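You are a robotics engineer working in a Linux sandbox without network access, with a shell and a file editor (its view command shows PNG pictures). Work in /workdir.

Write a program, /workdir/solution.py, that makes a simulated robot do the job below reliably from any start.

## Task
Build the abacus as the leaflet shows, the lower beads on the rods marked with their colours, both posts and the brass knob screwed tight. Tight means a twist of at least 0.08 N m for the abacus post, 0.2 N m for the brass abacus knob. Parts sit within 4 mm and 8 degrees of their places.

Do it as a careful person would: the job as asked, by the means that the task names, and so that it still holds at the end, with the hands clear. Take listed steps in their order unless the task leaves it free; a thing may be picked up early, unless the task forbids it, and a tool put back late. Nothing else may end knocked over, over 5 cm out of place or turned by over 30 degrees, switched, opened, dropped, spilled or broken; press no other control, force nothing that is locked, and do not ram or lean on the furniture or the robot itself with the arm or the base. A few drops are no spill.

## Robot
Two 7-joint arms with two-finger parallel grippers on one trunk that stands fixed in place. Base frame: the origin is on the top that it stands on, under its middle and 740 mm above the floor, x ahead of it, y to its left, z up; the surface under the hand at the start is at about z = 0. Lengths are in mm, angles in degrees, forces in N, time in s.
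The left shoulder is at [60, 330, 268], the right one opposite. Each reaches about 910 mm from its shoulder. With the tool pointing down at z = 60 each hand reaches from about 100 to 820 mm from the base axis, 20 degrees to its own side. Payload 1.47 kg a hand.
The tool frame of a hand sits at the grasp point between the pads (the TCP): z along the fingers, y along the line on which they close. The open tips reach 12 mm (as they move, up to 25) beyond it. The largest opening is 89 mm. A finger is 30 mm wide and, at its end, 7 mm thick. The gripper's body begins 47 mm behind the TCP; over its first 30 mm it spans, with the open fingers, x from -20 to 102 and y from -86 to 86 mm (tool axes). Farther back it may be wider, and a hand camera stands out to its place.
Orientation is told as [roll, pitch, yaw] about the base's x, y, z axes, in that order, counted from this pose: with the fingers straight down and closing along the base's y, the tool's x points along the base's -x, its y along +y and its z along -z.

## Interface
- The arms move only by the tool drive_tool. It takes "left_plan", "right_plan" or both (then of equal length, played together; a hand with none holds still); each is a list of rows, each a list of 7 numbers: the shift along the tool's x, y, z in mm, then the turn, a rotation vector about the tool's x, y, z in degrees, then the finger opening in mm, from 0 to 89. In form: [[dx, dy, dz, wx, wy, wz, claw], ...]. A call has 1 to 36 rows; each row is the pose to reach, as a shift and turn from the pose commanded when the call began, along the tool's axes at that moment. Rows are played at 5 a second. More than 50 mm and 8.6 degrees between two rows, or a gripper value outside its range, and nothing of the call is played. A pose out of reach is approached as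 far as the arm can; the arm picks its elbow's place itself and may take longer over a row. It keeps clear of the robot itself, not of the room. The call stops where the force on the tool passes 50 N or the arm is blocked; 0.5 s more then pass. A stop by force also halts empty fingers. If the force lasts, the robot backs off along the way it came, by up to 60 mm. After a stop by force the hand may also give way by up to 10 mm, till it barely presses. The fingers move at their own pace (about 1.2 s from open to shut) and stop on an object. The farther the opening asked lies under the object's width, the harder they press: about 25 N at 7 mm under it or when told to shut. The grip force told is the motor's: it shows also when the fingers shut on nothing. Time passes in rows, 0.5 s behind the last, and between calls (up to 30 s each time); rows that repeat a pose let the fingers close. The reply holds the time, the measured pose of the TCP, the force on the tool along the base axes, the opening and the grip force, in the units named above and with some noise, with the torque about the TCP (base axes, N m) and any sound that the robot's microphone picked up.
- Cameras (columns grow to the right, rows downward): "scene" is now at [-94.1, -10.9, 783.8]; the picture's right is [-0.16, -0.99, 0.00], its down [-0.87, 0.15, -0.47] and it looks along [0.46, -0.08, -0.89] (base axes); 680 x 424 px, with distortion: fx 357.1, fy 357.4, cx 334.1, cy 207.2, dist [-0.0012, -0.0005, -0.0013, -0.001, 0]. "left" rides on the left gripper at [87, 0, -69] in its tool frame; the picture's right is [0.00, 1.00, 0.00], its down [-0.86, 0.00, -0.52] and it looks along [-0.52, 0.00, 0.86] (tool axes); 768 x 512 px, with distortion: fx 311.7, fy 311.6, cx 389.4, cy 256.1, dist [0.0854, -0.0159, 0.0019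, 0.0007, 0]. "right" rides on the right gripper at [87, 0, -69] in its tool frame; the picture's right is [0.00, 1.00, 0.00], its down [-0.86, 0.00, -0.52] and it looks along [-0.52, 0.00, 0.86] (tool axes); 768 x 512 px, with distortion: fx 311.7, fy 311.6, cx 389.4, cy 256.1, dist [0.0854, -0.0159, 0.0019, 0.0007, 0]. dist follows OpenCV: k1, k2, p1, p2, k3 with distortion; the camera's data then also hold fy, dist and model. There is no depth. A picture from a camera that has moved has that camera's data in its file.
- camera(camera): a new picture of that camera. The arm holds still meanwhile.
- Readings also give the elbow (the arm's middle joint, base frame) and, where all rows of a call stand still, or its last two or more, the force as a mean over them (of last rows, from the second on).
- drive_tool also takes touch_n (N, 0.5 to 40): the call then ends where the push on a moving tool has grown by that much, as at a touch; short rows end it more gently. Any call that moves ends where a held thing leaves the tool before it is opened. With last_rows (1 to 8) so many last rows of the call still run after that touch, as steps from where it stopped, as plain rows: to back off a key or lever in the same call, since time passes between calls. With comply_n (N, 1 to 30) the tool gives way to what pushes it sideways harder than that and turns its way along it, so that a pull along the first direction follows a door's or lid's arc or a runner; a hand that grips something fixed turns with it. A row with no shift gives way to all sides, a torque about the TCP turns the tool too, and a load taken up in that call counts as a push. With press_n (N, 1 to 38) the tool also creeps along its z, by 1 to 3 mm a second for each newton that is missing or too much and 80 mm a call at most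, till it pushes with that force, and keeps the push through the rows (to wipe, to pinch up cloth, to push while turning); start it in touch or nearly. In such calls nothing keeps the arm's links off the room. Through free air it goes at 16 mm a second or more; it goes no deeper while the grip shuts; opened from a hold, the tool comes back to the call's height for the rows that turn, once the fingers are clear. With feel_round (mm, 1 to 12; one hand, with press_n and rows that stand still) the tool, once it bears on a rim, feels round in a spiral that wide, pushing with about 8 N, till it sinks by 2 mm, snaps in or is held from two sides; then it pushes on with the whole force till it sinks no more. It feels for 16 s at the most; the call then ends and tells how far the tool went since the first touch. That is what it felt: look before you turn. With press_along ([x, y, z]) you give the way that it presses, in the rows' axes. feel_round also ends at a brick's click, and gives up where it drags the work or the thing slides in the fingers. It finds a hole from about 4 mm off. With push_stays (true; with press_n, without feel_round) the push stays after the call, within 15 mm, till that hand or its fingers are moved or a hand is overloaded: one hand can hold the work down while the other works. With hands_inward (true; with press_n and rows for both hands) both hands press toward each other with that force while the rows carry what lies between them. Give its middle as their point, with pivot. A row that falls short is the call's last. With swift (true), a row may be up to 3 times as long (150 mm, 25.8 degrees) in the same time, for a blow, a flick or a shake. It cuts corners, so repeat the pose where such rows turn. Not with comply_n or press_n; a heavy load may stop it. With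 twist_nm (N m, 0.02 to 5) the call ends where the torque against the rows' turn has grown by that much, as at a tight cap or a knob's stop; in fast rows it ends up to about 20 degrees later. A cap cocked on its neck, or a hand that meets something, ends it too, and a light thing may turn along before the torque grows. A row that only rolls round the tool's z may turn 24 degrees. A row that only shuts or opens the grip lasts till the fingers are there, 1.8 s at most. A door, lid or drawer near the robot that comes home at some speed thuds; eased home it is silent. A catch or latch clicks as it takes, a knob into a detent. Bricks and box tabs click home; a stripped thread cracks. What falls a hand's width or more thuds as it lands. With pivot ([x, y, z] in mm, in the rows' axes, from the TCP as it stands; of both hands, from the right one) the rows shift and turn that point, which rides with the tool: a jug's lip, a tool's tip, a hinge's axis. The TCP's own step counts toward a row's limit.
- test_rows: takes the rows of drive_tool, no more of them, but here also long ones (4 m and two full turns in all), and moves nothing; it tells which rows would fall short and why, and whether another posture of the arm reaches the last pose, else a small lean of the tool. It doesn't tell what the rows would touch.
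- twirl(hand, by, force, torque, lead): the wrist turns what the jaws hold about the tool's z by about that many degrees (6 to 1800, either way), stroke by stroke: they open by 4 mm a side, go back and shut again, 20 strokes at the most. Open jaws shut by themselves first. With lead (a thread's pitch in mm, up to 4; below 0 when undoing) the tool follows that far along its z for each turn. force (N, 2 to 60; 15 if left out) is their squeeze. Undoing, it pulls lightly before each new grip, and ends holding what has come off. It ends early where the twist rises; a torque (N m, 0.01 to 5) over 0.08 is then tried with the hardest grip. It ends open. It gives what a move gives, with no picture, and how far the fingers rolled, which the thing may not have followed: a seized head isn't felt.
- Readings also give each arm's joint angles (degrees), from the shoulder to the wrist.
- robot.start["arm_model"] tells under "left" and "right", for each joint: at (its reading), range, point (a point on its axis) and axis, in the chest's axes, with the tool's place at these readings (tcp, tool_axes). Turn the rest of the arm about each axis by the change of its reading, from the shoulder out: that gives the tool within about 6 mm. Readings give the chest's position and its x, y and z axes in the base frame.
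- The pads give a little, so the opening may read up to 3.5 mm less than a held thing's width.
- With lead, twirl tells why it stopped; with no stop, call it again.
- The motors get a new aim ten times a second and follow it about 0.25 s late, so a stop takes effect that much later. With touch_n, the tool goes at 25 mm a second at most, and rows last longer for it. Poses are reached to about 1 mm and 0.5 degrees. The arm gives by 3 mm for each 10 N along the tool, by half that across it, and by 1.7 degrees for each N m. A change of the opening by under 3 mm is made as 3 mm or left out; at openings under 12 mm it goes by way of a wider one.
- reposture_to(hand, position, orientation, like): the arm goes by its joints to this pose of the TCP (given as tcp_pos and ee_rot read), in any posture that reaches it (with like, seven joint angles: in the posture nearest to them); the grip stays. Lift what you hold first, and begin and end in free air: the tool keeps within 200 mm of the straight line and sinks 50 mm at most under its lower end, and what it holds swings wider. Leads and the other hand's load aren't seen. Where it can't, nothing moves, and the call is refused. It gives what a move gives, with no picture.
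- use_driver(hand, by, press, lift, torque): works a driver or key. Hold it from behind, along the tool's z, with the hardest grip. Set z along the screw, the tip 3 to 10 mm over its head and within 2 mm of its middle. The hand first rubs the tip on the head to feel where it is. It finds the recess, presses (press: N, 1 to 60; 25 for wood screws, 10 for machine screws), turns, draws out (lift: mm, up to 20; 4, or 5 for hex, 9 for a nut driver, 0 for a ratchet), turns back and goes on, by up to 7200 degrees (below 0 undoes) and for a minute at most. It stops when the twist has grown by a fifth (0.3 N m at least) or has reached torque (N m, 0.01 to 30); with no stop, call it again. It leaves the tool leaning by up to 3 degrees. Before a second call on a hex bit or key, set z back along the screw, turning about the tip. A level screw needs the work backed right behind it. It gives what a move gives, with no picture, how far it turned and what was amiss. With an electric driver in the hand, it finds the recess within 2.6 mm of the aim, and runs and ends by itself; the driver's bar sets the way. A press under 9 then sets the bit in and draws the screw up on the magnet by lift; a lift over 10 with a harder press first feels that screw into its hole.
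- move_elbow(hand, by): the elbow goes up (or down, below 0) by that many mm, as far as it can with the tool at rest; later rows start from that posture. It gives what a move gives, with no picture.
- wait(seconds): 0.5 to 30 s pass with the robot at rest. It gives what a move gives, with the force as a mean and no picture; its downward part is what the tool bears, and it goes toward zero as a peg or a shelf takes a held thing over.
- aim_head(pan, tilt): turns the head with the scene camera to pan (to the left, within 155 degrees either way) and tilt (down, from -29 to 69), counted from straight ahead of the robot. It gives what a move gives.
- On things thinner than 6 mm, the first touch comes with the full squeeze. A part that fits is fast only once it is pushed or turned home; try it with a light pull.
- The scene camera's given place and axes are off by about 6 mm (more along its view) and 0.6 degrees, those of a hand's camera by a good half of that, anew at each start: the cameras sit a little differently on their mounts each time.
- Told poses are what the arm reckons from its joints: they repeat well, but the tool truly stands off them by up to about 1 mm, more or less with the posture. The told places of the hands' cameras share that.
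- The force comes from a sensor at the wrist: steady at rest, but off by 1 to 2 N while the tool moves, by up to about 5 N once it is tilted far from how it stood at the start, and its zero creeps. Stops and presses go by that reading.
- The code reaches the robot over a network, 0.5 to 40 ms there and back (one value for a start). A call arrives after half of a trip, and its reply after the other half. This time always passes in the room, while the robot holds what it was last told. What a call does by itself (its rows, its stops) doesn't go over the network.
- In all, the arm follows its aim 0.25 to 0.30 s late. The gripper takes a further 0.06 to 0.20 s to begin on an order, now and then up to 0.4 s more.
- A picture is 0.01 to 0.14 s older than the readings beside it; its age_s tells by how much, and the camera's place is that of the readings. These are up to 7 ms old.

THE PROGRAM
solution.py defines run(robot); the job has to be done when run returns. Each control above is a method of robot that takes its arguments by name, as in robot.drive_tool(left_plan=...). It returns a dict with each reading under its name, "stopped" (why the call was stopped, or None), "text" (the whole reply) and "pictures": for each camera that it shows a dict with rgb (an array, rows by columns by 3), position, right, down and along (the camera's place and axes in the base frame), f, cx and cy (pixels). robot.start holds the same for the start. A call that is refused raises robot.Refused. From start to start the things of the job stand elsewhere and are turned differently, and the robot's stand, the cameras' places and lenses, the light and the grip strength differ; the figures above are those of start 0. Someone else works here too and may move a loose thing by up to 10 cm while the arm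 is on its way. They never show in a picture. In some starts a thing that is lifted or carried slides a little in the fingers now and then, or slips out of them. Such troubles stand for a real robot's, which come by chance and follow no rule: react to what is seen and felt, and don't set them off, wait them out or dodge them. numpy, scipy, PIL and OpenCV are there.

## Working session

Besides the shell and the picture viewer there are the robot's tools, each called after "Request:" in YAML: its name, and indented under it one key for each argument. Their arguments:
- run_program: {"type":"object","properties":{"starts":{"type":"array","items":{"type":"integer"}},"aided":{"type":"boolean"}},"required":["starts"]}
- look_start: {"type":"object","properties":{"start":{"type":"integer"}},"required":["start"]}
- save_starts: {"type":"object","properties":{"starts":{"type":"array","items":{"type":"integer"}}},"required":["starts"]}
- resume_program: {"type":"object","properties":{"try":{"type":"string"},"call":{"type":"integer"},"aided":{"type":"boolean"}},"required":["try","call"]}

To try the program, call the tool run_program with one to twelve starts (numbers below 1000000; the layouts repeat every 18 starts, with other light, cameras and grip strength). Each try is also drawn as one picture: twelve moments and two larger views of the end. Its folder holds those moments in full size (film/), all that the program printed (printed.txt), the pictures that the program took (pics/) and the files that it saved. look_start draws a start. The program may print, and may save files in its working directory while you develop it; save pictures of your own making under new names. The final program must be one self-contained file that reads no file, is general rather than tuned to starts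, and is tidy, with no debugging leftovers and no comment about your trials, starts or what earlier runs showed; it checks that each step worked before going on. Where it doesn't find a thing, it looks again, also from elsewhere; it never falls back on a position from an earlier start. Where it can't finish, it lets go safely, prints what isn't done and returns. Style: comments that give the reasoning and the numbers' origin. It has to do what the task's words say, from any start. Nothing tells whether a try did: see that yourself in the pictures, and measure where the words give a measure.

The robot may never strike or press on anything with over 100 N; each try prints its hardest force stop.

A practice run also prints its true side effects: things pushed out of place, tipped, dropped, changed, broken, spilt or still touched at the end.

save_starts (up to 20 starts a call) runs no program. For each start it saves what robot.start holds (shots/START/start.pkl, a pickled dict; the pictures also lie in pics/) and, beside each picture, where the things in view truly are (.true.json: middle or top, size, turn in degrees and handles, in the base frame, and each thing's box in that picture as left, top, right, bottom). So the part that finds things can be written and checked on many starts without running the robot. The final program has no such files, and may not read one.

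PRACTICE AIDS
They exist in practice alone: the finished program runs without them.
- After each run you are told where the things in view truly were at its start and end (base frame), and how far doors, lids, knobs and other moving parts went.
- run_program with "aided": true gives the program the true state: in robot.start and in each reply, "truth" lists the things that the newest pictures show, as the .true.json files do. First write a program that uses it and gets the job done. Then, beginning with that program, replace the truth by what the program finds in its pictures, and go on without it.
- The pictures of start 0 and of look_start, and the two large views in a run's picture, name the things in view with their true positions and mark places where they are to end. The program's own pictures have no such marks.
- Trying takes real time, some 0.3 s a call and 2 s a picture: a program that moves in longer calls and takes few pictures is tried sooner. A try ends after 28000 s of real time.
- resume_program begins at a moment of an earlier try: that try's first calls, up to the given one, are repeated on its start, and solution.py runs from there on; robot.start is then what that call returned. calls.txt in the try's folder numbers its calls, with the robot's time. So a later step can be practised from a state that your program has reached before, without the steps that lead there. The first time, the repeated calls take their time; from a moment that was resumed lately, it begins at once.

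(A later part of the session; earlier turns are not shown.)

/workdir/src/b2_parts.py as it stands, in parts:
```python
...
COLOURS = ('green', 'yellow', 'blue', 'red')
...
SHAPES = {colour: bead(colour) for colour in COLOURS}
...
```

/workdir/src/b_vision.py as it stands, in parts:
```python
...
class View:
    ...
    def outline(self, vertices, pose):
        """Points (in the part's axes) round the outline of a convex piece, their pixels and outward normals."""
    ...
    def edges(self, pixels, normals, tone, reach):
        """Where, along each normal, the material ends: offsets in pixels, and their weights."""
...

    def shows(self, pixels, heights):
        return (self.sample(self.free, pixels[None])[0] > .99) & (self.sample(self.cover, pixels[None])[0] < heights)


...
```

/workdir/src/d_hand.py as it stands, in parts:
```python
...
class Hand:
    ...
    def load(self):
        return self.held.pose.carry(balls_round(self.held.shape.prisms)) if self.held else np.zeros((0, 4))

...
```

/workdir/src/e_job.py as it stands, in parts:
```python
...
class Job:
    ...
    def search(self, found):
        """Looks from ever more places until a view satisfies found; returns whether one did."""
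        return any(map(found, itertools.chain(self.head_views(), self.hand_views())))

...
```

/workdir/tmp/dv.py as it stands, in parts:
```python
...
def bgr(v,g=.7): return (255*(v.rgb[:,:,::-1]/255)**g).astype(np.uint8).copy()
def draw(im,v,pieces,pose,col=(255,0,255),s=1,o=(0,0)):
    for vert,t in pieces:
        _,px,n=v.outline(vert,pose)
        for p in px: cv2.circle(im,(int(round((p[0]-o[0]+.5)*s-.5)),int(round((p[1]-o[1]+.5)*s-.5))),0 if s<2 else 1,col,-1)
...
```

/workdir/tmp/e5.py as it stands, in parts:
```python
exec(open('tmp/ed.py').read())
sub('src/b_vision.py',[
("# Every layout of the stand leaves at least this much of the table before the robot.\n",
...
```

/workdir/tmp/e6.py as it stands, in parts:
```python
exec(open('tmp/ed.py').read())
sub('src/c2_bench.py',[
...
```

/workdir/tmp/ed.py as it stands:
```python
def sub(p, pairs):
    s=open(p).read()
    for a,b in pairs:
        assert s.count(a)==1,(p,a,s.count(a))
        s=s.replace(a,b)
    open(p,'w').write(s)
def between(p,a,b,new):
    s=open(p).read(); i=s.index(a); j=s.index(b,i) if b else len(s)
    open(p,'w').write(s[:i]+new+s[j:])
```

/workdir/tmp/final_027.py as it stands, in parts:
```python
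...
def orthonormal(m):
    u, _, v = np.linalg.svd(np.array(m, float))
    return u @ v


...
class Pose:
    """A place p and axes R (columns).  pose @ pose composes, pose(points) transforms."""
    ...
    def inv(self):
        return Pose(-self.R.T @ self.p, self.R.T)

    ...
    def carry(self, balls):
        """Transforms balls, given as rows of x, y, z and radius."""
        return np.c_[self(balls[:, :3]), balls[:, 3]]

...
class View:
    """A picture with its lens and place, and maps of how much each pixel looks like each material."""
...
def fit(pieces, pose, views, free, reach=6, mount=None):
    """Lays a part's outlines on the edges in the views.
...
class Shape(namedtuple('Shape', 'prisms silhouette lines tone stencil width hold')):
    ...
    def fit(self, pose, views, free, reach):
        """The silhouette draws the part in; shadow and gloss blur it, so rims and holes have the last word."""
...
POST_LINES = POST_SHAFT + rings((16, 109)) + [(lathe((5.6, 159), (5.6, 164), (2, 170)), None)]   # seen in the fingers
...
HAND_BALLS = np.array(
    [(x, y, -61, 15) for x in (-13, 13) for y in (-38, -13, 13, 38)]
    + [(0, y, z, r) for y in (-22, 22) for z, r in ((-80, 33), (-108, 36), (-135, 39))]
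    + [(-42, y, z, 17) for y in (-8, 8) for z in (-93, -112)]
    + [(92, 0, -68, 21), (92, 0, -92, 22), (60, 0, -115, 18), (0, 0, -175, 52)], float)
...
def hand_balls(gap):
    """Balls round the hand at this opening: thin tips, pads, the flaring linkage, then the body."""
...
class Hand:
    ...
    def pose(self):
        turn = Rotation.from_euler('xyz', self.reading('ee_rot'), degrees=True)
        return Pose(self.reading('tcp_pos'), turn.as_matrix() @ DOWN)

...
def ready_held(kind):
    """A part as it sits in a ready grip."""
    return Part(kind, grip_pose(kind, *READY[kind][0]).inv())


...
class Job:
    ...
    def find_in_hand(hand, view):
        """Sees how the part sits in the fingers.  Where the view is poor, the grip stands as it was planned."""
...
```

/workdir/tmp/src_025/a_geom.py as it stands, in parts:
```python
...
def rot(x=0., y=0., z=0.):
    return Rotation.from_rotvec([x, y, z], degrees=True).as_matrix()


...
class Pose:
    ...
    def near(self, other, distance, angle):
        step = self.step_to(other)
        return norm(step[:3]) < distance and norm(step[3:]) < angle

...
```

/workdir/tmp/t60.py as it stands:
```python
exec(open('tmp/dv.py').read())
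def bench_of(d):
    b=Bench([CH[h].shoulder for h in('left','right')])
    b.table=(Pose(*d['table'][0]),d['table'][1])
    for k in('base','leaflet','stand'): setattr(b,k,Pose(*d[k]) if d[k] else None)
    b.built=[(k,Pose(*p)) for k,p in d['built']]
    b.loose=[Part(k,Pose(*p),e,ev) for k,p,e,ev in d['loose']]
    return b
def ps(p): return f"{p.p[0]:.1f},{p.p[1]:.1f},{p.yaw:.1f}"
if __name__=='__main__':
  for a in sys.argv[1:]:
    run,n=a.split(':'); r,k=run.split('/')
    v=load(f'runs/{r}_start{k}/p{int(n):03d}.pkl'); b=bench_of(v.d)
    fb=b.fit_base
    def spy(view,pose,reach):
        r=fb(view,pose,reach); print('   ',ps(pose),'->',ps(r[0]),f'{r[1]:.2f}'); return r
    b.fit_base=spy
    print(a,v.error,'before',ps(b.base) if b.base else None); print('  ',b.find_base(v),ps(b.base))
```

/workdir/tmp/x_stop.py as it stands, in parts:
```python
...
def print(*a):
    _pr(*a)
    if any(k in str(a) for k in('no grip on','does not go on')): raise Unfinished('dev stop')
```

Request:
run_program:
  starts: [63,64,1025]
  aided: true

```text
start 63: the program ran to its end; ended at 1260 s after 747 calls; force stops 0; side effects: none; picture: runs/028_start63/film.png
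truly, at the start (base frame, mm): toy abacus base middle [457.0, 389.0, 103.0], turned 180.0 degrees; green abacus bead middle [544.0, 211.0, 10.0], turned -62.0 degrees; green abacus bead middle [230.0, 217.0, 10.0], turned -163.0 degrees; green abacus bead middle [327.0, 174.0, 10.0], turned 90.0 degrees; green abacus bead middle [308.0, 512.0, 10.0], turned 116.0 degrees; yellow abacus bead middle [393.0, -232.0, 10.0], turned 169.0 degrees; yellow abacus bead middle [96.0, -57.0, 10.0], turned 31.0 degrees; yellow abacus bead middle [289.0, 70.0, 10.0], turned -68.0 degrees; yellow abacus bead middle [215.0, 294.0, 10.0], turned -127.0 degrees; blue abacus bead middle [525.0, 53.0, 10.0], turned -1.0 degrees; blue abacus bead middle [474.0, 248.0, 10.0], turned 86.0 degrees; blue abacus bead middle [396.0, 201.0, 10.0], turned -9.0 degrees; red abacus bead middle [148.0, 48.0, 10.0], turned -23.0 degrees; red abacus bead middle [418.0, 588.0, 10.0], turned 157.0 degrees; white abacus beam middle [522.0, 613.0, 6.0], turned 115.0 degrees; black abacus rail middle [341.0, -103.0, 7.0], turned -14.0 degrees
truly, at the end (base frame, mm): toy abacus base middle [456.0, 391.0, 103.0], turned 178.0 degrees; green abacus bead middle [500.0, 389.0, 82.0], turned -35.0 degrees; green abacus bead middle [500.0, 390.0, 102.0], turned -79.0 degrees; green abacus bead middle [500.0, 390.0, 42.0], turned 106.0 degrees; green abacus bead middle [499.0, 390.0, 62.0], turned 80.0 degrees; yellow abacus bead middle [456.0, 391.0, 62.0], turned -123.0 degrees; yellow abacus bead middle [455.0, 391.0, 102.0], turned 120.0 degrees; yellow abacus bead middle [456.0, 391.0, 42.0], turned -50.0 degrees; yellow abacus bead middle [456.0, 390.0, 82.0], turned -83.0 degrees; blue abacus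 bead middle [411.0, 392.0, 102.0], turned 30.0 degrees; blue abacus bead middle [413.0, 392.0, 82.0], turned 76.0 degrees; blue abacus bead middle [412.0, 392.0, 42.0], turned 121.0 degrees; blue abacus bead middle [412.0, 392.0, 62.0], turned 21.0 degrees; red abacus bead middle [412.0, 392.0, 152.0], turned 62.0 degrees; red abacus bead middle [500.0, 389.0, 152.0], turned 87.0 degrees; red abacus bead middle [456.0, 390.0, 152.0], turned 125.0 degrees
1256 The abacus is built.

start 64: the program ran to its end; ended at 1126 s after 695 calls; force stops 0; side effects: none; picture: runs/028_start64/film.png
truly, at the start (base frame, mm): toy abacus base middle [417.0, 26.0, 103.0], turned -85.0 degrees; green abacus bead middle [232.0, 293.0, 10.0], turned -24.0 degrees; green abacus bead middle [122.0, 125.0, 10.0], turned 169.0 degrees; green abacus bead middle [305.0, -366.0, 10.0], turned -146.0 degrees; green abacus bead middle [304.0, 252.0, 10.0], turned -34.0 degrees; yellow abacus bead middle [520.0, -91.0, 10.0], turned 60.0 degrees; yellow abacus bead middle [186.0, 141.0, 10.0], turned -23.0 degrees; yellow abacus bead middle [62.0, -207.0, 10.0], turned -19.0 degrees; yellow abacus bead middle [257.0, 411.0, 10.0], turned -60.0 degrees; blue abacus bead middle [420.0, 296.0, 10.0], turned -160.0 degrees; blue abacus bead middle [300.0, -288.0, 10.0], turned -156.0 degrees; blue abacus bead middle [443.0, 406.0, 10.0], turned 97.0 degrees; blue abacus bead middle [142.0, 228.0, 10.0], turned 179.0 degrees; red abacus bead middle [210.0, -83.0, 10.0], turned 105.0 degrees; red abacus bead middle [311.0, 1.0, 10.0], turned 8.0 degrees; red abacus bead middle [516.0, 138.0, 10.0], turned -129.0 degrees
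truly, at the end (base frame, mm): toy abacus base middle [417.0, 26.0, 103.0], turned -85.0 degrees; green abacus bead middle [413.0, 69.0, 102.0], turned -108.0 degrees; green abacus bead middle [413.0, 70.0, 62.0], turned 99.0 degrees; green abacus bead middle [413.0, 69.0, 82.0], turned -108.0 degrees; green abacus bead middle [413.0, 70.0, 42.0], turned -81.0 degrees; yellow abacus bead middle [416.0, 27.0, 42.0], turned -15.0 degrees; yellow abacus bead middle [416.0, 26.0, 62.0], turned -104.0 degrees; yellow abacus bead middle [417.0, 26.0, 102.0], turned -95.0 degrees; yellow abacus bead middle [417.0, 26.0, 82.0], turned -111.0 degrees; blue abacus bead middle [420.0, -18.0, 62.0], turned -158.0 degrees; blue abacus bead middle [420.0, -18.0, 82.0], turned -134.0 degrees; blue abacus bead middle [421.0, -18.0, 42.0], turned 128.0 degrees; blue abacus bead middle [427.0, -313.0, 17.0], turned -91.0 degrees; red abacus bead middle [210.0, -83.0, 10.0], turned 105.0 degrees; red abacus bead middle [311.0, 1.0, 10.0], turned 8.0 degrees; red abacus bead middle [516.0, 138.0, 10.0], turned -129.0 degrees
597 Trying again: stopped (right hand): the held thing left the tool; the commanded pose is now the measured one
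764 Trying again: stopped in row 6 (left hand): the held thing left the tool; the commanded pose is now the measured one
1121 Trying again: no grip on a blue part
1121 Stopped: dev stop. Not mounted: blue, beam, red, red, red, rail, knob.

start 1025: the program ran to its end; ended at 1192 s after 693 calls; force stops 0; side effects: none; picture: runs/028_start1025/film.png
truly, at the start (base frame, mm): toy abacus base middle [423.0, 152.0, 103.0], turned -83.0 degrees; green abacus bead middle [265.0, 400.0, 10.0], turned 65.0 degrees; green abacus bead middle [180.0, 42.0, 10.0], turned 126.0 degrees; green abacus bead middle [537.0, -48.0, 10.0], turned -9.0 degrees; green abacus bead middle [311.0, 252.0, 10.0], turned -90.0 degrees; yellow abacus bead middle [315.0, -42.0, 10.0], turned -156.0 degrees; yellow abacus bead middle [110.0, -99.0, 10.0], turned -40.0 degrees; yellow abacus bead middle [303.0, 109.0, 10.0], turned -54.0 degrees; yellow abacus bead middle [345.0, 317.0, 10.0], turned 16.0 degrees; blue abacus bead middle [226.0, 118.0, 10.0], turned 162.0 degrees; blue abacus bead middle [543.0, 125.0, 10.0], turned 88.0 degrees; blue abacus bead middle [147.0, 238.0, 10.0], turned -112.0 degrees; red abacus bead middle [87.0, 14.0, 10.0], turned -14.0 degrees; red abacus bead middle [428.0, 573.0, 10.0], turned -157.0 degrees; white abacus beam middle [461.0, 404.0, 6.0], turned 44.0 degrees; black abacus rail middle [299.0, -306.0, 7.0], turned 38.0 degrees
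truly, at the end (base frame, mm): toy abacus base middle [422.0, 151.0, 103.0], turned -83.0 degrees; green abacus bead middle [417.0, 195.0, 102.0], turned -27.0 degrees; green abacus bead middle [417.0, 196.0, 82.0], turned 79.0 degrees; green abacus bead middle [417.0, 195.0, 62.0], turned -2.0 degrees; green abacus bead middle [417.0, 195.0, 42.0], turned -144.0 degrees; yellow abacus bead middle [422.0, 152.0, 82.0], turned -165.0 degrees; yellow abacus bead middle [422.0, 151.0, 102.0], turned 37.0 degrees; yellow abacus bead middle [422.0, 151.0, 42.0], turned -100.0 degrees; yellow abacus bead middle [422.0, 152.0, 62.0], turned -2.0 degrees; blue abacus bead middle [426.0, 108.0, 42.0], turned -118.0 degrees; blue abacus bead middle [426.0, 108.0, 62.0], turned 38.0 degrees; blue abacus bead middle [426.0, 107.0, 102.0], turned -69.0 degrees; blue abacus bead middle [426.0, 108.0, 82.0], turned -23.0 degrees; red abacus bead middle [427.0, 108.0, 152.0], turned -40.0 degrees; red abacus bead middle [417.0, 195.0, 152.0], turned 169.0 degrees; red abacus bead middle [422.0, 152.0, 152.0], turned 133.0 degrees
1188 The abacus is built.
```

```bash
cd /workdir; python3 tmp/sum.py 028 | cut -c1-420; grep -n "find_base: True" runs/028_start63/log.txt | awk '{print $2,$5,$6,$7,$(NF-1)}' | awk '{k=$NF; if(k!=p) print; p=k}' | head -14 | tr '\n' ';'; echo; awk '/measure:/{c++} c>=1&&c<=2' runs/028_start63/log.txt | grep -v fit_base | head -14 | sed -E 's/q\[.*\]//; s/STOP.*/STOP/' | cut -c1-120
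```

```text
028_start63 done 20 t= 1260.3: [+0.14 r1284]; [+0.14 r1274]; [+0.27 r2010]; 1256  The abacus is built.
028_start64 done 13 t= 1125.9: 86 held 1.1,2.4,-0.2; 89 held 1.0,2.7,-0.2; [+0.14 r1276]; [+0.14 r1276]; 597 OFFLIKE; 597  ! stopped (right hand): the held thing left the tool; the commanded p; 764  stopped in row 6 (left hand): the held thing left the tool; the commanded pose is now the measured ; 764  ! stopped in row 6 (left hand): the held thing left the tool; the com; 910 OFFLIKE; 920 OFFLIKE; 926 OFFLIKE; 930 O
028_start1025 done 20 t= 1191.9: [+0.14 r1276]; [+0.14 r1276]; 886 held 0.1,-4.1,0.2; [+0.29 r2011]; 1187  The abacus is built.
11.7 [467.7 388.7 0. 179.3];30.0 [458.5 387.1 0. 180.];30.0 [456.5 388.3 0. 179.9];106.5 [456.6 388.1 0. 179.7];109.1 [456.3 388.1 0. 179.9];243.0 [456.5 387.8 0. 179.6];373.4 [455.6 389.9 0. 178.6];506.0 [455.8 389.2 0. 178.7];526.7 [455.6 389.4 0. 178.6];536.5 [455.5 389.6 0. 178.7];556.7 [455.4 390.1 0. 178.5];567.3 [455.7 389.9 0. 178.6];632.3 [455.3 389.8 0. 178.7];642.9 [455.6 389.6 0. 178.6];
  106.5 measure: True held [ -0.5   0.  158.7][ 0.  0. -0.] (0.4s)
  108.1   drive_  l [537.8, 389.1, 290.9] [0.1, 0.1, -124.2] g9.5 F[-0.2, 0.8, -0.1]     
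  109.1   PIC 18 left measure
  109.1 find_base: True [456.3 388.1   0. ][  0.    0.  179.9] (0.2s)
  109.1 measure: True held [ -0.5   0.  158.7][0. 0. 0.] (0.6s)
  110.8   drive_  l [538.0, 388.4, 201.4] [0.1, 0.1, -124.2] g9.5 F[0.2, 0.5, -0.5]     
  112.0   drive_* l [537.5, 388.3, 194.8] [0.0, 0.1, -124.2] g9.5 F[0.1, 0.5, -0.4]     
  114.2   drive_* l [537.6, 388.4, 183.9] [0.1, 0.1, -124.2] g9.5 F[-0.3, 0.5, -0.1]   STOP
  114.2 insert: post at [-81.4  -0.1  25.2][ 0.1  0.1 55.9] (0.0s)
  118.0   drive_  l [537.4, 387.7, 183.6] [0.0, 0.0, 116.1] g9.5 F[1.3, 2.3, -0.4]     
  118.9   drive_  l [537.2, 387.1, 183.6] [0.0, 0.0, 116.0] g18.5 F[0.1, 0.0, -0.3]     
  121.5   drive_  l [537.1, 387.1, 183.3] [-0.1, 0.1, -63.4] g18.5 F[0.1, 0.6, 0.2]     
  122.3   drive_  l [537.6, 388.0, 182.0] [-0.1, 0.0, -63.3] g18.5 F[-0.2, 0.4, -0.1]     
  131.4   twirl  l [537.2, 388.4, 181.2] [-0.1, -0.1, 76.4] g15.7 F[0.3, 0.7, -0.2]  {'fingers rolled': 220.0, 'strokes'
```

```bash
cd /workdir && awk 'NR>=62 && NR<=104{printf "%s:%s:%s ",$1,$2,substr($4,1,3)}' runs/027_start63/calls.txt; echo; cat > tmp/t66.py <<'E'
import sys; __name__='x'
exec(open('tmp/t60.py').read())
import json
print(json.load(open('runs/027_start63/pics/078_left.json')))
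E
python3 tmp/t66.py | cut -c1-500; ls runs/027_start63/pics | grep 078
```

```text
62:95.6:cam 63:97.1:dri 64:98.1:wai 65:98.1:cam 66:99.5:dri 67:100.7:dri 68:102.5:dri 69:103.3:dri 70:104.1:dri 71:104.9:dri 72:106.0:dri 73:107.8:dri 74:108.6:dri 75:109.3:dri 76:110.1:dri 77:111.3:dri 78:113.0:dri 79:113.7:dri 80:114.5:dri 81:115.3:dri 82:116.5:dri 83:118.1:dri 84:118.9:dri 85:119.7:dri 86:120.5:dri 87:121.6:dri 88:123.3:dri 89:124.1:dri 90:124.9:dri 91:125.6:dri 92:126.8:dri 93:128.7:dri 94:129.4:dri 95:130.2:dri 96:131.0:dri 97:132.2:dri 98:133.8:dri 99:137.6:dri 100:138.8:dri 101:141.3:dri 102:142.1:dri 103:144.5:twi 104:145.3:dri 
{'position': [586.0, 459.1, 360.7], 'right': [0.8257, -0.5642, -0.0001], 'down': [-0.4831, -0.7071, 0.5166], 'along': [-0.2915, -0.4264, -0.8563], 'f': 311.7, 'cx': 389.4, 'cy': 256.1, 'fy': 311.6, 'dist': [0.0854, -0.0159, 0.0019, 0.0007, 0], 'model': 'radial', 'age_s': 0.029}
078_left.json
078_left.png
```

```bash
cd /workdir && cat > solution.py <<'E'
def run(robot):
    s=robot.start
    print({k:s[k] for k in('clock','left_tcp_pos','left_ee_rot','left_force','left_finger_gap','stopped')})
    r=robot.camera(camera='left')
    for t in r.get('truth',[]):
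        if 'post' in str(t.get('name')) and 'stand' not in str(t.get('name')): print(t)
E
```

```text
(no output)
```

Request:
resume_program:
  try: "027_start63"
  call: 68
  aided: true

```text
start 63: the program ran to its end; ended at 105 s after 1 calls; force stops 0; side effects: sb post1 is still touched; picture: runs/029_start63/film.png
truly, at the start (base frame, mm): toy abacus base middle [457.0, 389.0, 103.0], turned 180.0 degrees; green abacus bead middle [544.0, 211.0, 10.0], turned -62.0 degrees; green abacus bead middle [230.0, 217.0, 10.0], turned -163.0 degrees; green abacus bead middle [327.0, 174.0, 10.0], turned 90.0 degrees; green abacus bead middle [308.0, 512.0, 10.0], turned 116.0 degrees; yellow abacus bead middle [393.0, -232.0, 10.0], turned 169.0 degrees; yellow abacus bead middle [96.0, -57.0, 10.0], turned 31.0 degrees; yellow abacus bead middle [289.0, 70.0, 10.0], turned -68.0 degrees; yellow abacus bead middle [215.0, 294.0, 10.0], turned -127.0 degrees; blue abacus bead middle [525.0, 53.0, 10.0], turned -1.0 degrees; blue abacus bead middle [474.0, 248.0, 10.0], turned 86.0 degrees; blue abacus bead middle [396.0, 201.0, 10.0], turned -9.0 degrees; red abacus bead middle [148.0, 48.0, 10.0], turned -23.0 degrees; red abacus bead middle [418.0, 588.0, 10.0], turned 157.0 degrees; white abacus beam middle [522.0, 613.0, 6.0], turned 115.0 degrees; black abacus rail middle [341.0, -103.0, 7.0], turned -14.0 degrees
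truly, at the end (base frame, mm): toy abacus base middle [457.0, 389.0, 103.0], turned 180.0 degrees; green abacus bead middle [544.0, 211.0, 10.0], turned -62.0 degrees; green abacus bead middle [230.0, 217.0, 10.0], turned -163.0 degrees; green abacus bead middle [327.0, 174.0, 10.0], turned 90.0 degrees; green abacus bead middle [308.0, 512.0, 10.0], turned 116.0 degrees; yellow abacus bead middle [393.0, -232.0, 10.0], turned 169.0 degrees; yellow abacus bead middle [96.0, -57.0, 10.0], turned 31.0 degrees; yellow abacus bead middle [289.0, 70.0, 10.0], turned -68.0 degrees; yellow abacus bead middle [215.0, 294.0, 10.0], turned -127.0 degrees; blue abacus bead middle [133.0, 412.0, 10.0], turned 97.0 degrees; blue abacus bead middle [525.0, 53.0, 10.0], turned -1.0 degrees; blue abacus bead middle [474.0, 248.0, 10.0], turned 86.0 degrees; blue abacus bead middle [396.0, 201.0, 10.0], turned -9.0 degrees; red abacus bead middle [148.0, 48.0, 10.0], turned -23.0 degrees; red abacus bead middle [418.0, 588.0, 10.0], turned 157.0 degrees; white abacus beam middle [522.0, 613.0, 6.0], turned 115.0 degrees
{'clock': 104.8, 'left_tcp_pos': [542.3, 393.3, 190.5], 'left_ee_rot': [0.0, 0.4, -124.1], 'left_force': [0.1, 0.7, 0.5], 'left_finger_gap': 10.1, 'stopped': "stopped in row 7 (left hand): the force on the tool changed by as much as was asked; the commanded pose now lies on the row's line, as far along as the tool got"}
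```

Request:
resume_program:
  try: "027_start63"
  call: 98
  aided: true

```text
start 63: the program ran to its end; ended at 136 s after 1 calls; force stops 0; side effects: sb post1 is still touched; picture: runs/030_start63/film.png
truly, at the start (base frame, mm): toy abacus base middle [457.0, 389.0, 103.0], turned 180.0 degrees; green abacus bead middle [544.0, 211.0, 10.0], turned -62.0 degrees; green abacus bead middle [230.0, 217.0, 10.0], turned -163.0 degrees; green abacus bead middle [327.0, 174.0, 10.0], turned 90.0 degrees; green abacus bead middle [308.0, 512.0, 10.0], turned 116.0 degrees; yellow abacus bead middle [393.0, -232.0, 10.0], turned 169.0 degrees; yellow abacus bead middle [96.0, -57.0, 10.0], turned 31.0 degrees; yellow abacus bead middle [289.0, 70.0, 10.0], turned -68.0 degrees; yellow abacus bead middle [215.0, 294.0, 10.0], turned -127.0 degrees; blue abacus bead middle [525.0, 53.0, 10.0], turned -1.0 degrees; blue abacus bead middle [474.0, 248.0, 10.0], turned 86.0 degrees; blue abacus bead middle [396.0, 201.0, 10.0], turned -9.0 degrees; red abacus bead middle [148.0, 48.0, 10.0], turned -23.0 degrees; red abacus bead middle [418.0, 588.0, 10.0], turned 157.0 degrees; white abacus beam middle [522.0, 613.0, 6.0], turned 115.0 degrees; black abacus rail middle [341.0, -103.0, 7.0], turned -14.0 degrees
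truly, at the end (base frame, mm): toy abacus base middle [457.0, 389.0, 103.0], turned 180.0 degrees; green abacus bead middle [544.0, 211.0, 10.0], turned -62.0 degrees; green abacus bead middle [230.0, 217.0, 10.0], turned -163.0 degrees; green abacus bead middle [327.0, 174.0, 10.0], turned 90.0 degrees; green abacus bead middle [308.0, 512.0, 10.0], turned 116.0 degrees; yellow abacus bead middle [393.0, -232.0, 10.0], turned 169.0 degrees; yellow abacus bead middle [96.0, -57.0, 10.0], turned 31.0 degrees; yellow abacus bead middle [289.0, 70.0, 10.0], turned -68.0 degrees; yellow abacus bead middle [215.0, 294.0, 10.0], turned -127.0 degrees; blue abacus bead middle [133.0, 412.0, 10.0], turned 97.0 degrees; blue abacus bead middle [525.0, 53.0, 10.0], turned -1.0 degrees; blue abacus bead middle [474.0, 248.0, 10.0], turned 86.0 degrees; blue abacus bead middle [396.0, 201.0, 10.0], turned -9.0 degrees; red abacus bead middle [148.0, 48.0, 10.0], turned -23.0 degrees; red abacus bead middle [418.0, 588.0, 10.0], turned 157.0 degrees; white abacus beam middle [522.0, 613.0, 6.0], turned 115.0 degrees
{'clock': 136.0, 'left_tcp_pos': [542.1, 391.0, 189.9], 'left_ee_rot': [-0.3, -0.1, -124.2], 'left_force': [-0.6, 0.3, -0.1], 'left_finger_gap': 10.1, 'stopped': "stopped in row 6 (left hand): the force on the tool changed by as much as was asked; the commanded pose now lies on the row's line, as far along as the tool got"}
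```

```bash
cd /workdir && cp tmp/final_027.py solution.py && cat > tmp/t67.py <<'E'
import sys; __name__='x'
exec(open('tmp/t60.py').read())
import json
ref=load('runs/028_start63/p018.pkl'); mount=Pose(*ref.d['mount']); ims=[]
class H: pass
for n in(74,78):
    pic=json.load(open(f'runs/027_start63/pics/0{n}_left.json')); pic['rgb']=cv2.imread(f'runs/027_start63/pics/0{n}_left.png')[:,:,::-1].copy()
    told=Pose(pic['position'],orthonormal([pic[k] for k in('right','down','along')]).T)
    rp=ref.d['pic']; rt=Pose(rp['position'],orthonormal([rp[k] for k in('right','down','along')]).T)
    tool=told@(ref.tool.inv()@rt).inv()
    v=View(pic,(Pose(*ref.d['table'][0]),ref.d['table'][1]),tool.carry(hand_balls(10.1)[:-len(HAND_BALLS)])+[0,0,0,1.5],tool@mount,.5); v.rgb=pic['rgb'].astype(np.float32)
    h=H(); h.pose=tool; h.held=ready_held('post') if n==74 else held
    Job.find_in_hand(h,v); held=h.held; print(n,tool.p,held.pose.p)
    for x,z in((0,0),(-2.5,0),(2.5,0),(5,2.5),(7,2.5),(7,0),(-5,-2.5),(-7,2.5),(-7,0)):
        p,s=fit(POST_LINES,tool@Pose([x,0,z])@ready_held('post').pose,[v],[3,.3,3,0,1,0],5)[:2]; print('   ',x,z,(tool.inv()@p).p,f'{s:.2f}',f"{fit(POST_LINES,tool@Pose([x,0,z])@ready_held('post').pose,[v],np.zeros(6),2)[1]:.2f}")
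    im=cv2.resize(bgr(v,.5)[170:430,330:450],None,fx=3,fy=3,interpolation=cv2.INTER_CUBIC); ims.append(im.copy())
    draw(im,v,POST_LINES,tool@held.pose,(0,255,0),3,(330,170)); draw(im,v,POST_LINES,tool@ready_held('post').pose,(255,0,255),3,(330,170)); ims.append(im)
cv2.imwrite('tmp/o.png',np.hstack(ims))
E
python3 tmp/t67.py
```

```text
74 [537.43 389.33 397.32] [ -0.21   0.11 158.81]
    0 0 [ -0.31   0.01 158.2 ] 0.65 0.62
    -2.5 0 [ -0.4    0.01 158.29] 0.63 0.52
    2.5 0 [ -0.29  -0.01 158.33] 0.66 0.33
    5 2.5 [  2.67   0.25 163.48] 0.28 0.24
    7 2.5 [  4.59   0.29 163.08] 0.27 0.14
    7 0 [  4.78   0.32 160.83] 0.29 0.14
    -5 -2.5 [ -5.97  -0.23 160.57] 0.58 0.42
    -7 2.5 [ -6.76  -0.26 161.94] 0.62 0.57
    -7 0 [ -6.67  -0.24 161.46] 0.61 0.41
78 [537.82 388.86 291.3 ] [ -0.21   0.11 158.81]
    0 0 [ -0.12  -0.01 158.36] 0.58 0.53
    -2.5 0 [ -1.22  -0.01 158.47] 0.55 0.50
    2.5 0 [  0.31  -0.01 158.66] 0.59 0.25
    5 2.5 [  3.09   0.33 163.26] 0.28 0.23
    7 2.5 [  5.2    0.36 163.14] 0.27 0.17
    7 0 [  4.94   0.39 160.95] 0.30 0.15
    -5 -2.5 [ -6.09  -0.25 160.8 ] 0.58 0.42
    -7 2.5 [ -6.87  -0.3  162.13] 0.65 0.58
    -7 0 [ -6.88  -0.27 161.66] 0.63 0.39
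```

View /workdir/tmp/o.png

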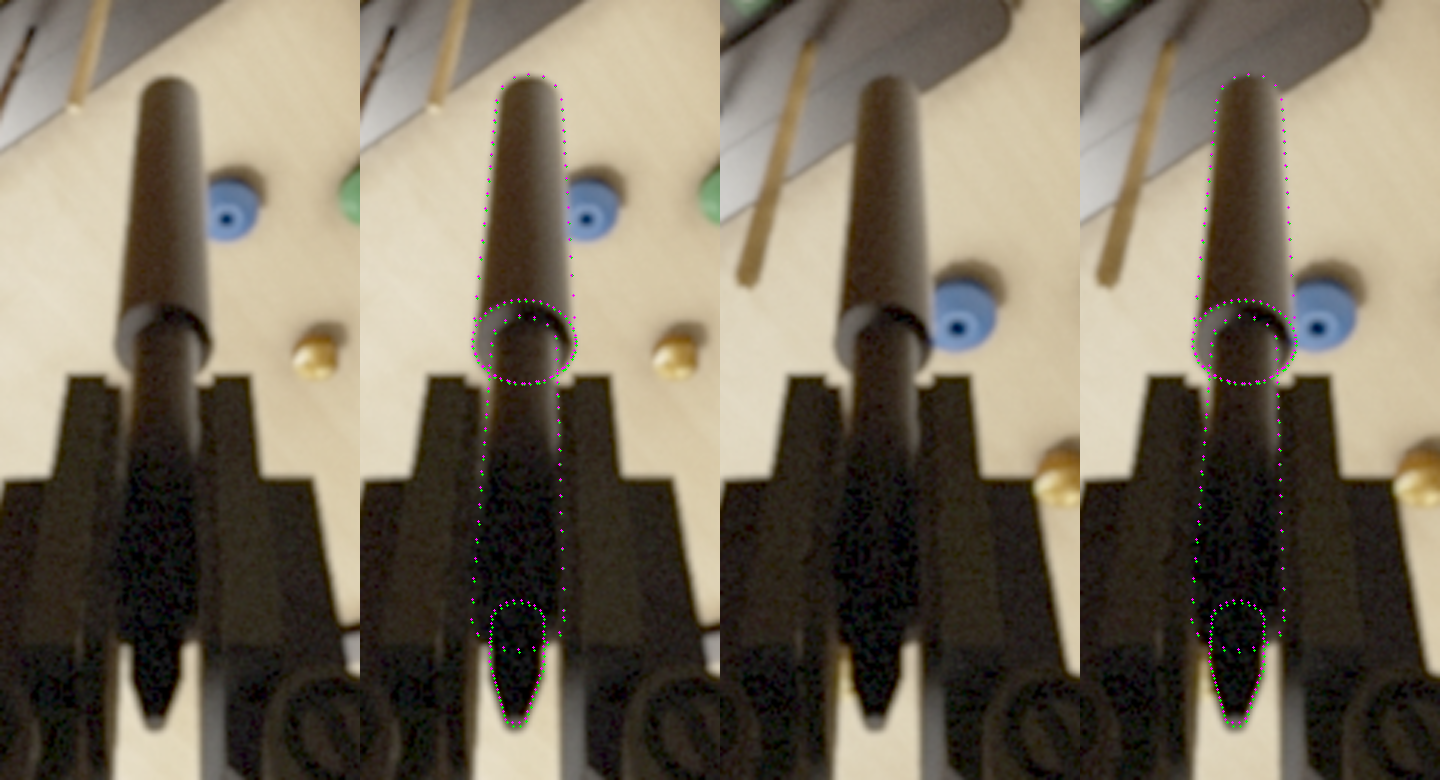

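```bash
cd /workdir && python3 - <<'E'
import pickle
d=pickle.load(open('runs/028_start63/p018.pkl','rb')); t=d['truth']; print(type(t),len(t)); 
t=t if isinstance(t,list) else list(t.values())[0]
print([ (x.get('name') or list(x.values())[0]) for x in t][-8:]); print([x for x in t if 'post' in str(x)][:1])
E
```

```text
<class 'list'> 16
['yellow abacus bead', 'blue abacus bead', 'blue abacus bead', 'blue abacus bead', 'blue abacus bead', 'red abacus bead', 'red abacus bead', 'red abacus bead']
[]
```

```bash
cd /workdir && cat > tmp/e7.py <<'E'
exec(open('tmp/ed.py').read())
sub('src/b_vision.py',[
('''    def shows(self, pixels, heights):
''','''    def level_support(self, pieces, pose):
        """The share of the outline's level stretches that lie on an edge."""
        found, total = 0, 1e-6
        for vertices, tone in pieces:
            _, pixels, normals = self.outline(vertices, pose)
            if len(pixels):
                offsets, weights = self.edges(pixels, normals, tone, 3)
                found += normals[:, 1] ** 2 @ (weights * (np.abs(offsets) < 1.5))
                total += (normals[:, 1] ** 2).sum()
        return found / total

    def shows(self, pixels, heights):
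''')])
E
python3 tmp/e7.py; cat > tmp/t68.py <<'E'
import sys; args=sys.argv[2:]; KINDS=sys.argv[1].split(','); __name__='x'
exec(open('tmp/t60.py').read())
import re
gaps=[]
for d in sum((sorted(glob.glob(f'runs/{a}_*')) for a in args),[]):
    L=open(d+'/log.txt').read().split('\n')
    for i,l in enumerate(L):
        m=re.search(r'PIC (\d+) \w+ measure',l)
        if not m: continue
        f=f'{d}/p{int(m[1]):03d}.pkl'; dd=pickle.load(open(f,'rb'))
        if not dd['held'] or dd['held'][0] not in KINDS: continue
        kind=dd['held'][0]; post=kind=='post'; sh=SHAPES[kind]
        j=next((k for k in range(i,len(L)) if 'insert:' in L[k] or 'PRINT' in L[k]),i); stops=sum('STOP' in x for x in L[i:j])
        logged=next(x for x in L[i:] if 'measure:' in x or 'PRINT' in x).split('held')[-1][:19]
        if kind in COLOURS and i%6 and abs(float(re.findall(r'-?\d+\.\d*',logged+' 0. 0. 0.')[2])-26.5)<1.5: continue
        v=load(f); held=Pose(*dd['held'][1]); T=v.tool
        lines,free=POST_LINES if post else sh.lines,[3,.3 if post else 1,3,0,1,0]
        pose,s=sh.fit(T@held,[v],[.4,.3,.7,0,.05,0] if post else free,14)
        if s<.4: pose=T@held
        slips=[Pose([x,0,z]) for x,z in itertools.product(np.linspace(-7.5,7.5,7),repeat=2)]+[Pose(R=rot(y=a)) for a in(-8,-4,4,8)]
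        c=[fit(lines,T@sl@held,[v],free,5)[:2] for sl in slips]
        base=fit(lines,pose,[v],np.zeros(6),2)[1]; lb=v.level_support(lines,pose)
        far=[(p,s,v.level_support(lines,p)) for p,s in c if not p.near(pose,1.5,1.5)]
        if not far: continue
        o=max(far,key=lambda x:x[1]); n=max(far,key=lambda x:x[2])
        gaps.append((o[1]-base,n[2]-lb,lb))
        if o[1]-base>.06 or n[2]-lb>.03: print(d[5:],m[1],kind,'stops',stops,'logged',logged,f'| all {base:.2f}->{o[1]:.2f}',(T.inv()@o[0]).p.round(1),f'| level {lb:.2f}->{n[2]:.2f}',(T.inv()@n[0]).p.round(1))
print(len(gaps),np.percentile(gaps,[5,25,50,75,90],axis=0).T)
E
timeout 570 python3 tmp/t68.py post 024 026 028
```

```text
024_start30 19 post stops 1 logged  [ -0.8  -0.  159.8 | all 0.68->0.66 [ -0.1   0.1 158.4] | level 0.44->0.48 [ -0.1   0.1 158.4]
024_start31 21 post stops 1 logged  [ -0.4   0.  161.7 | all 0.37->0.63 [ -0.4   0.  161.7] | level 0.15->0.43 [ -0.5   0.  162.1]
024_start32 15 post stops 1 logged  [ -0.5  -0.2 159.4 | all 0.54->0.57 [  1.2  -0.1 158.7] | level 0.34->0.37 [  1.6  -0.1 158.8]
024_start34 14 post stops 1 logged  [ -0.2   0.1 159.1 | all 0.66->0.70 [  0.5   0.1 157. ] | level 0.37->0.40 [  0.2   0.1 157.4]
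024_start34 15 post stops 1 logged  [ -0.3   0.1 159.1 | all 0.64->0.62 [ -0.9   0.1 161. ] | level 0.35->0.44 [  2.9  -0.2 150.1]
024_start36 15 post stops 1 logged  [ -0.7  -0.1 159.1 | all 0.60->0.61 [  0.9   0.  159.1] | level 0.33->0.38 [  0.9   0.  159.1]
024_start36 19 post stops 1 logged  [ -0.4  -0.  158.8 | all 0.55->0.64 [ -1.1   0.1 160.6] | level 0.31->0.44 [ -1.1   0.1 160.6]
024_start36 20 post stops 1 logged  [ -0.5   0.  158.9 | all 0.51->0.55 [  1.7   0.  158.9] | level 0.23->0.33 [  1.7   0.  158.9]
024_start37 20 post stops 1 logged  [  0.    0.1 159.7 | all 0.63->0.65 [  1.9   0.1 159.3] | level 0.38->0.42 [  6.1  -0.  162.2]
024_start39 20 post stops 1 logged  [ -0.3  -0.1 159.3 | all 0.61->0.61 [  1.2  -0.  158.1] | level 0.31->0.35 [  1.2  -0.  158.1]
024_start40 14 post stops 1 logged  [  0.    0.  159.1 | all 0.66->0.70 [  0.8   0.1 157.5] | level 0.39->0.44 [  0.7   0.1 157.6]
024_start40 15 post stops 1 logged  [ -0.1   0.  159.2 | all 0.57->0.62 [  5.7   0.1 161.2] | level 0.27->0.32 [  1.3   0.  158.3]
024_start44 14 post stops 1 logged  [  0.3  -0.1 159.6 | all 0.62->0.63 [ -0.3  -0.  161.4] | level 0.35->0.39 [ -0.5  -0.1 161.5]
024_start44 15 post stops 1 logged  [  0.1  -0.3 159.5 | all 0.52->0.58 [  0.5  -0.  161. ] | level 0.29->0.38 [  0.5  -0.  161. ]
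026_start48 19 post stops 1 logged  [ -0.2  -0.1 159.8 | all 0.70->0.71 [  0.6   0.  158.3] | level 0.44->0.48 [  0.6   0.  158.3]
026_start48 20 post stops 1 logged  [ -0.2  -0.1 159.8 | all 0.65->0.64 [  1.    0.  158.7] | level 0.39->0.42 [  1.    0.  158.5]
026_start49 20 post stops 1 logged  [ -0.2  -0.  159.7 | all 0.51->0.60 [  0.9   0.1 158.3] | level 0.35->0.40 [  0.9   0.1 158.3]
026_start50 16 post stops 1 logged  [ -0.3   0.  159.3 | all 0.59->0.58 [  6.3   0.  162.3] | level 0.39->0.44 [  6.3   0.  162.3]
026_start51 14 post stops 1 logged  [ -0.2   0.  158.7 | all 0.57->0.68 [ -0.4   0.  160.5] | level 0.35->0.45 [ -0.3  -0.  160.2]
026_start51 15 post stops 1 logged  [ -0.3  -0.  158.7 | all 0.50->0.64 [ -0.2  -0.  160.2] | level 0.22->0.38 [ -0.4  -0.  160.5]
026_start51 20 post stops 1 logged  [  0.5  -0.1 159.1 | all 0.54->0.62 [  2.2  -0.1 158.7] | level 0.26->0.40 [  2.2  -0.1 158.7]
026_start52 14 post stops 1 logged  [  0.1   0.  158.5 | all 0.61->0.67 [ -0.9  -0.  161.1] | level 0.28->0.37 [ -1.1  -0.  162. ]
026_start52 15 post stops 1 logged  [ -0.    0.  158.7 | all 0.60->0.67 [ -0.8  -0.  161.1] | level 0.26->0.37 [ -0.8  -0.  161.1]
026_start52 19 post stops 1 logged  [ -0.    0.1 159.  | all 0.70->0.64 [ -0.7   0.  161. ] | level 0.40->0.44 [ -1.1   0.  162.6]
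026_start54 19 post stops 1 logged  [ -0.6  -0.  159.1 | all 0.57->0.57 [ -0.7  -0.  161.1] | level 0.37->0.42 [ -1.   -0.  162.4]
026_start54 20 post stops 1 logged  [ -0.7  -0.  159.1 | all 0.55->0.54 [  6.1  -0.  162.1] | level 0.31->0.37 [ -1.3   0.  162.3]
026_start55 14 post stops 1 logged  [ -0.4  -0.  160.1 | all 0.44->0.61 [ -0.4  -0.  160.1] | level 0.26->0.43 [ -0.3  -0.  160.1]
026_start57 19 post stops 1 logged  [  0.2   0.  158.6 | all 0.36->0.54 [  0.3   0.1 160.3] | level 0.20->0.44 [  0.3   0.1 160.3]
026_start57 20 post stops 1 logged  [  0.2   0.2 161.3 | all 0.35->0.52 [  0.2   0.2 161.3] | level 0.13->0.31 [  0.6   0.2 160. ]
026_start60 14 post stops 1 logged  [ -0.    0.  159.5 | all 0.60->0.67 [ -0.7  -0.  161.7] | level 0.36->0.37 [ -0.7  -0.  161.7]
026_start60 15 post stops 1 logged  [ -0.1  -0.  159.6 | all 0.53->0.60 [  0.6   0.1 161. ] | level 0.24->0.38 [  2.    0.  159.7]
028_start63 18 post stops 1 logged  [ -0.5   0.  158.7 | all 0.55->0.65 [ -6.9  -0.3 162.1] | level 0.39->0.41 [  1.   0. 158.]
028_start63 22 post stops 1 logged  [  0.4  -0.  158.9 | all 0.68->0.74 [  0.1  -0.1 157.4] | level 0.35->0.46 [  0.1  -0.1 157.4]
028_start63 23 post stops 1 logged  [ -0.   -0.  158.6 | all 0.71->0.72 [ -1.2  -0.1 160.7] | level 0.38->0.44 [  0.3  -0.  157. ]
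028_start64 14 post stops 1 logged  [  1.1  -0.  161.4 | all 0.43->0.73 [  1.1  -0.  161.4] | level 0.17->0.43 [  0.6  -0.  163.4]
106 [[-0.07 -0.03 -0.    0.02  0.07]
 [-0.06 -0.02  0.    0.04  0.1 ]
 [ 0.24  0.34  0.39  0.43  0.46]]
```

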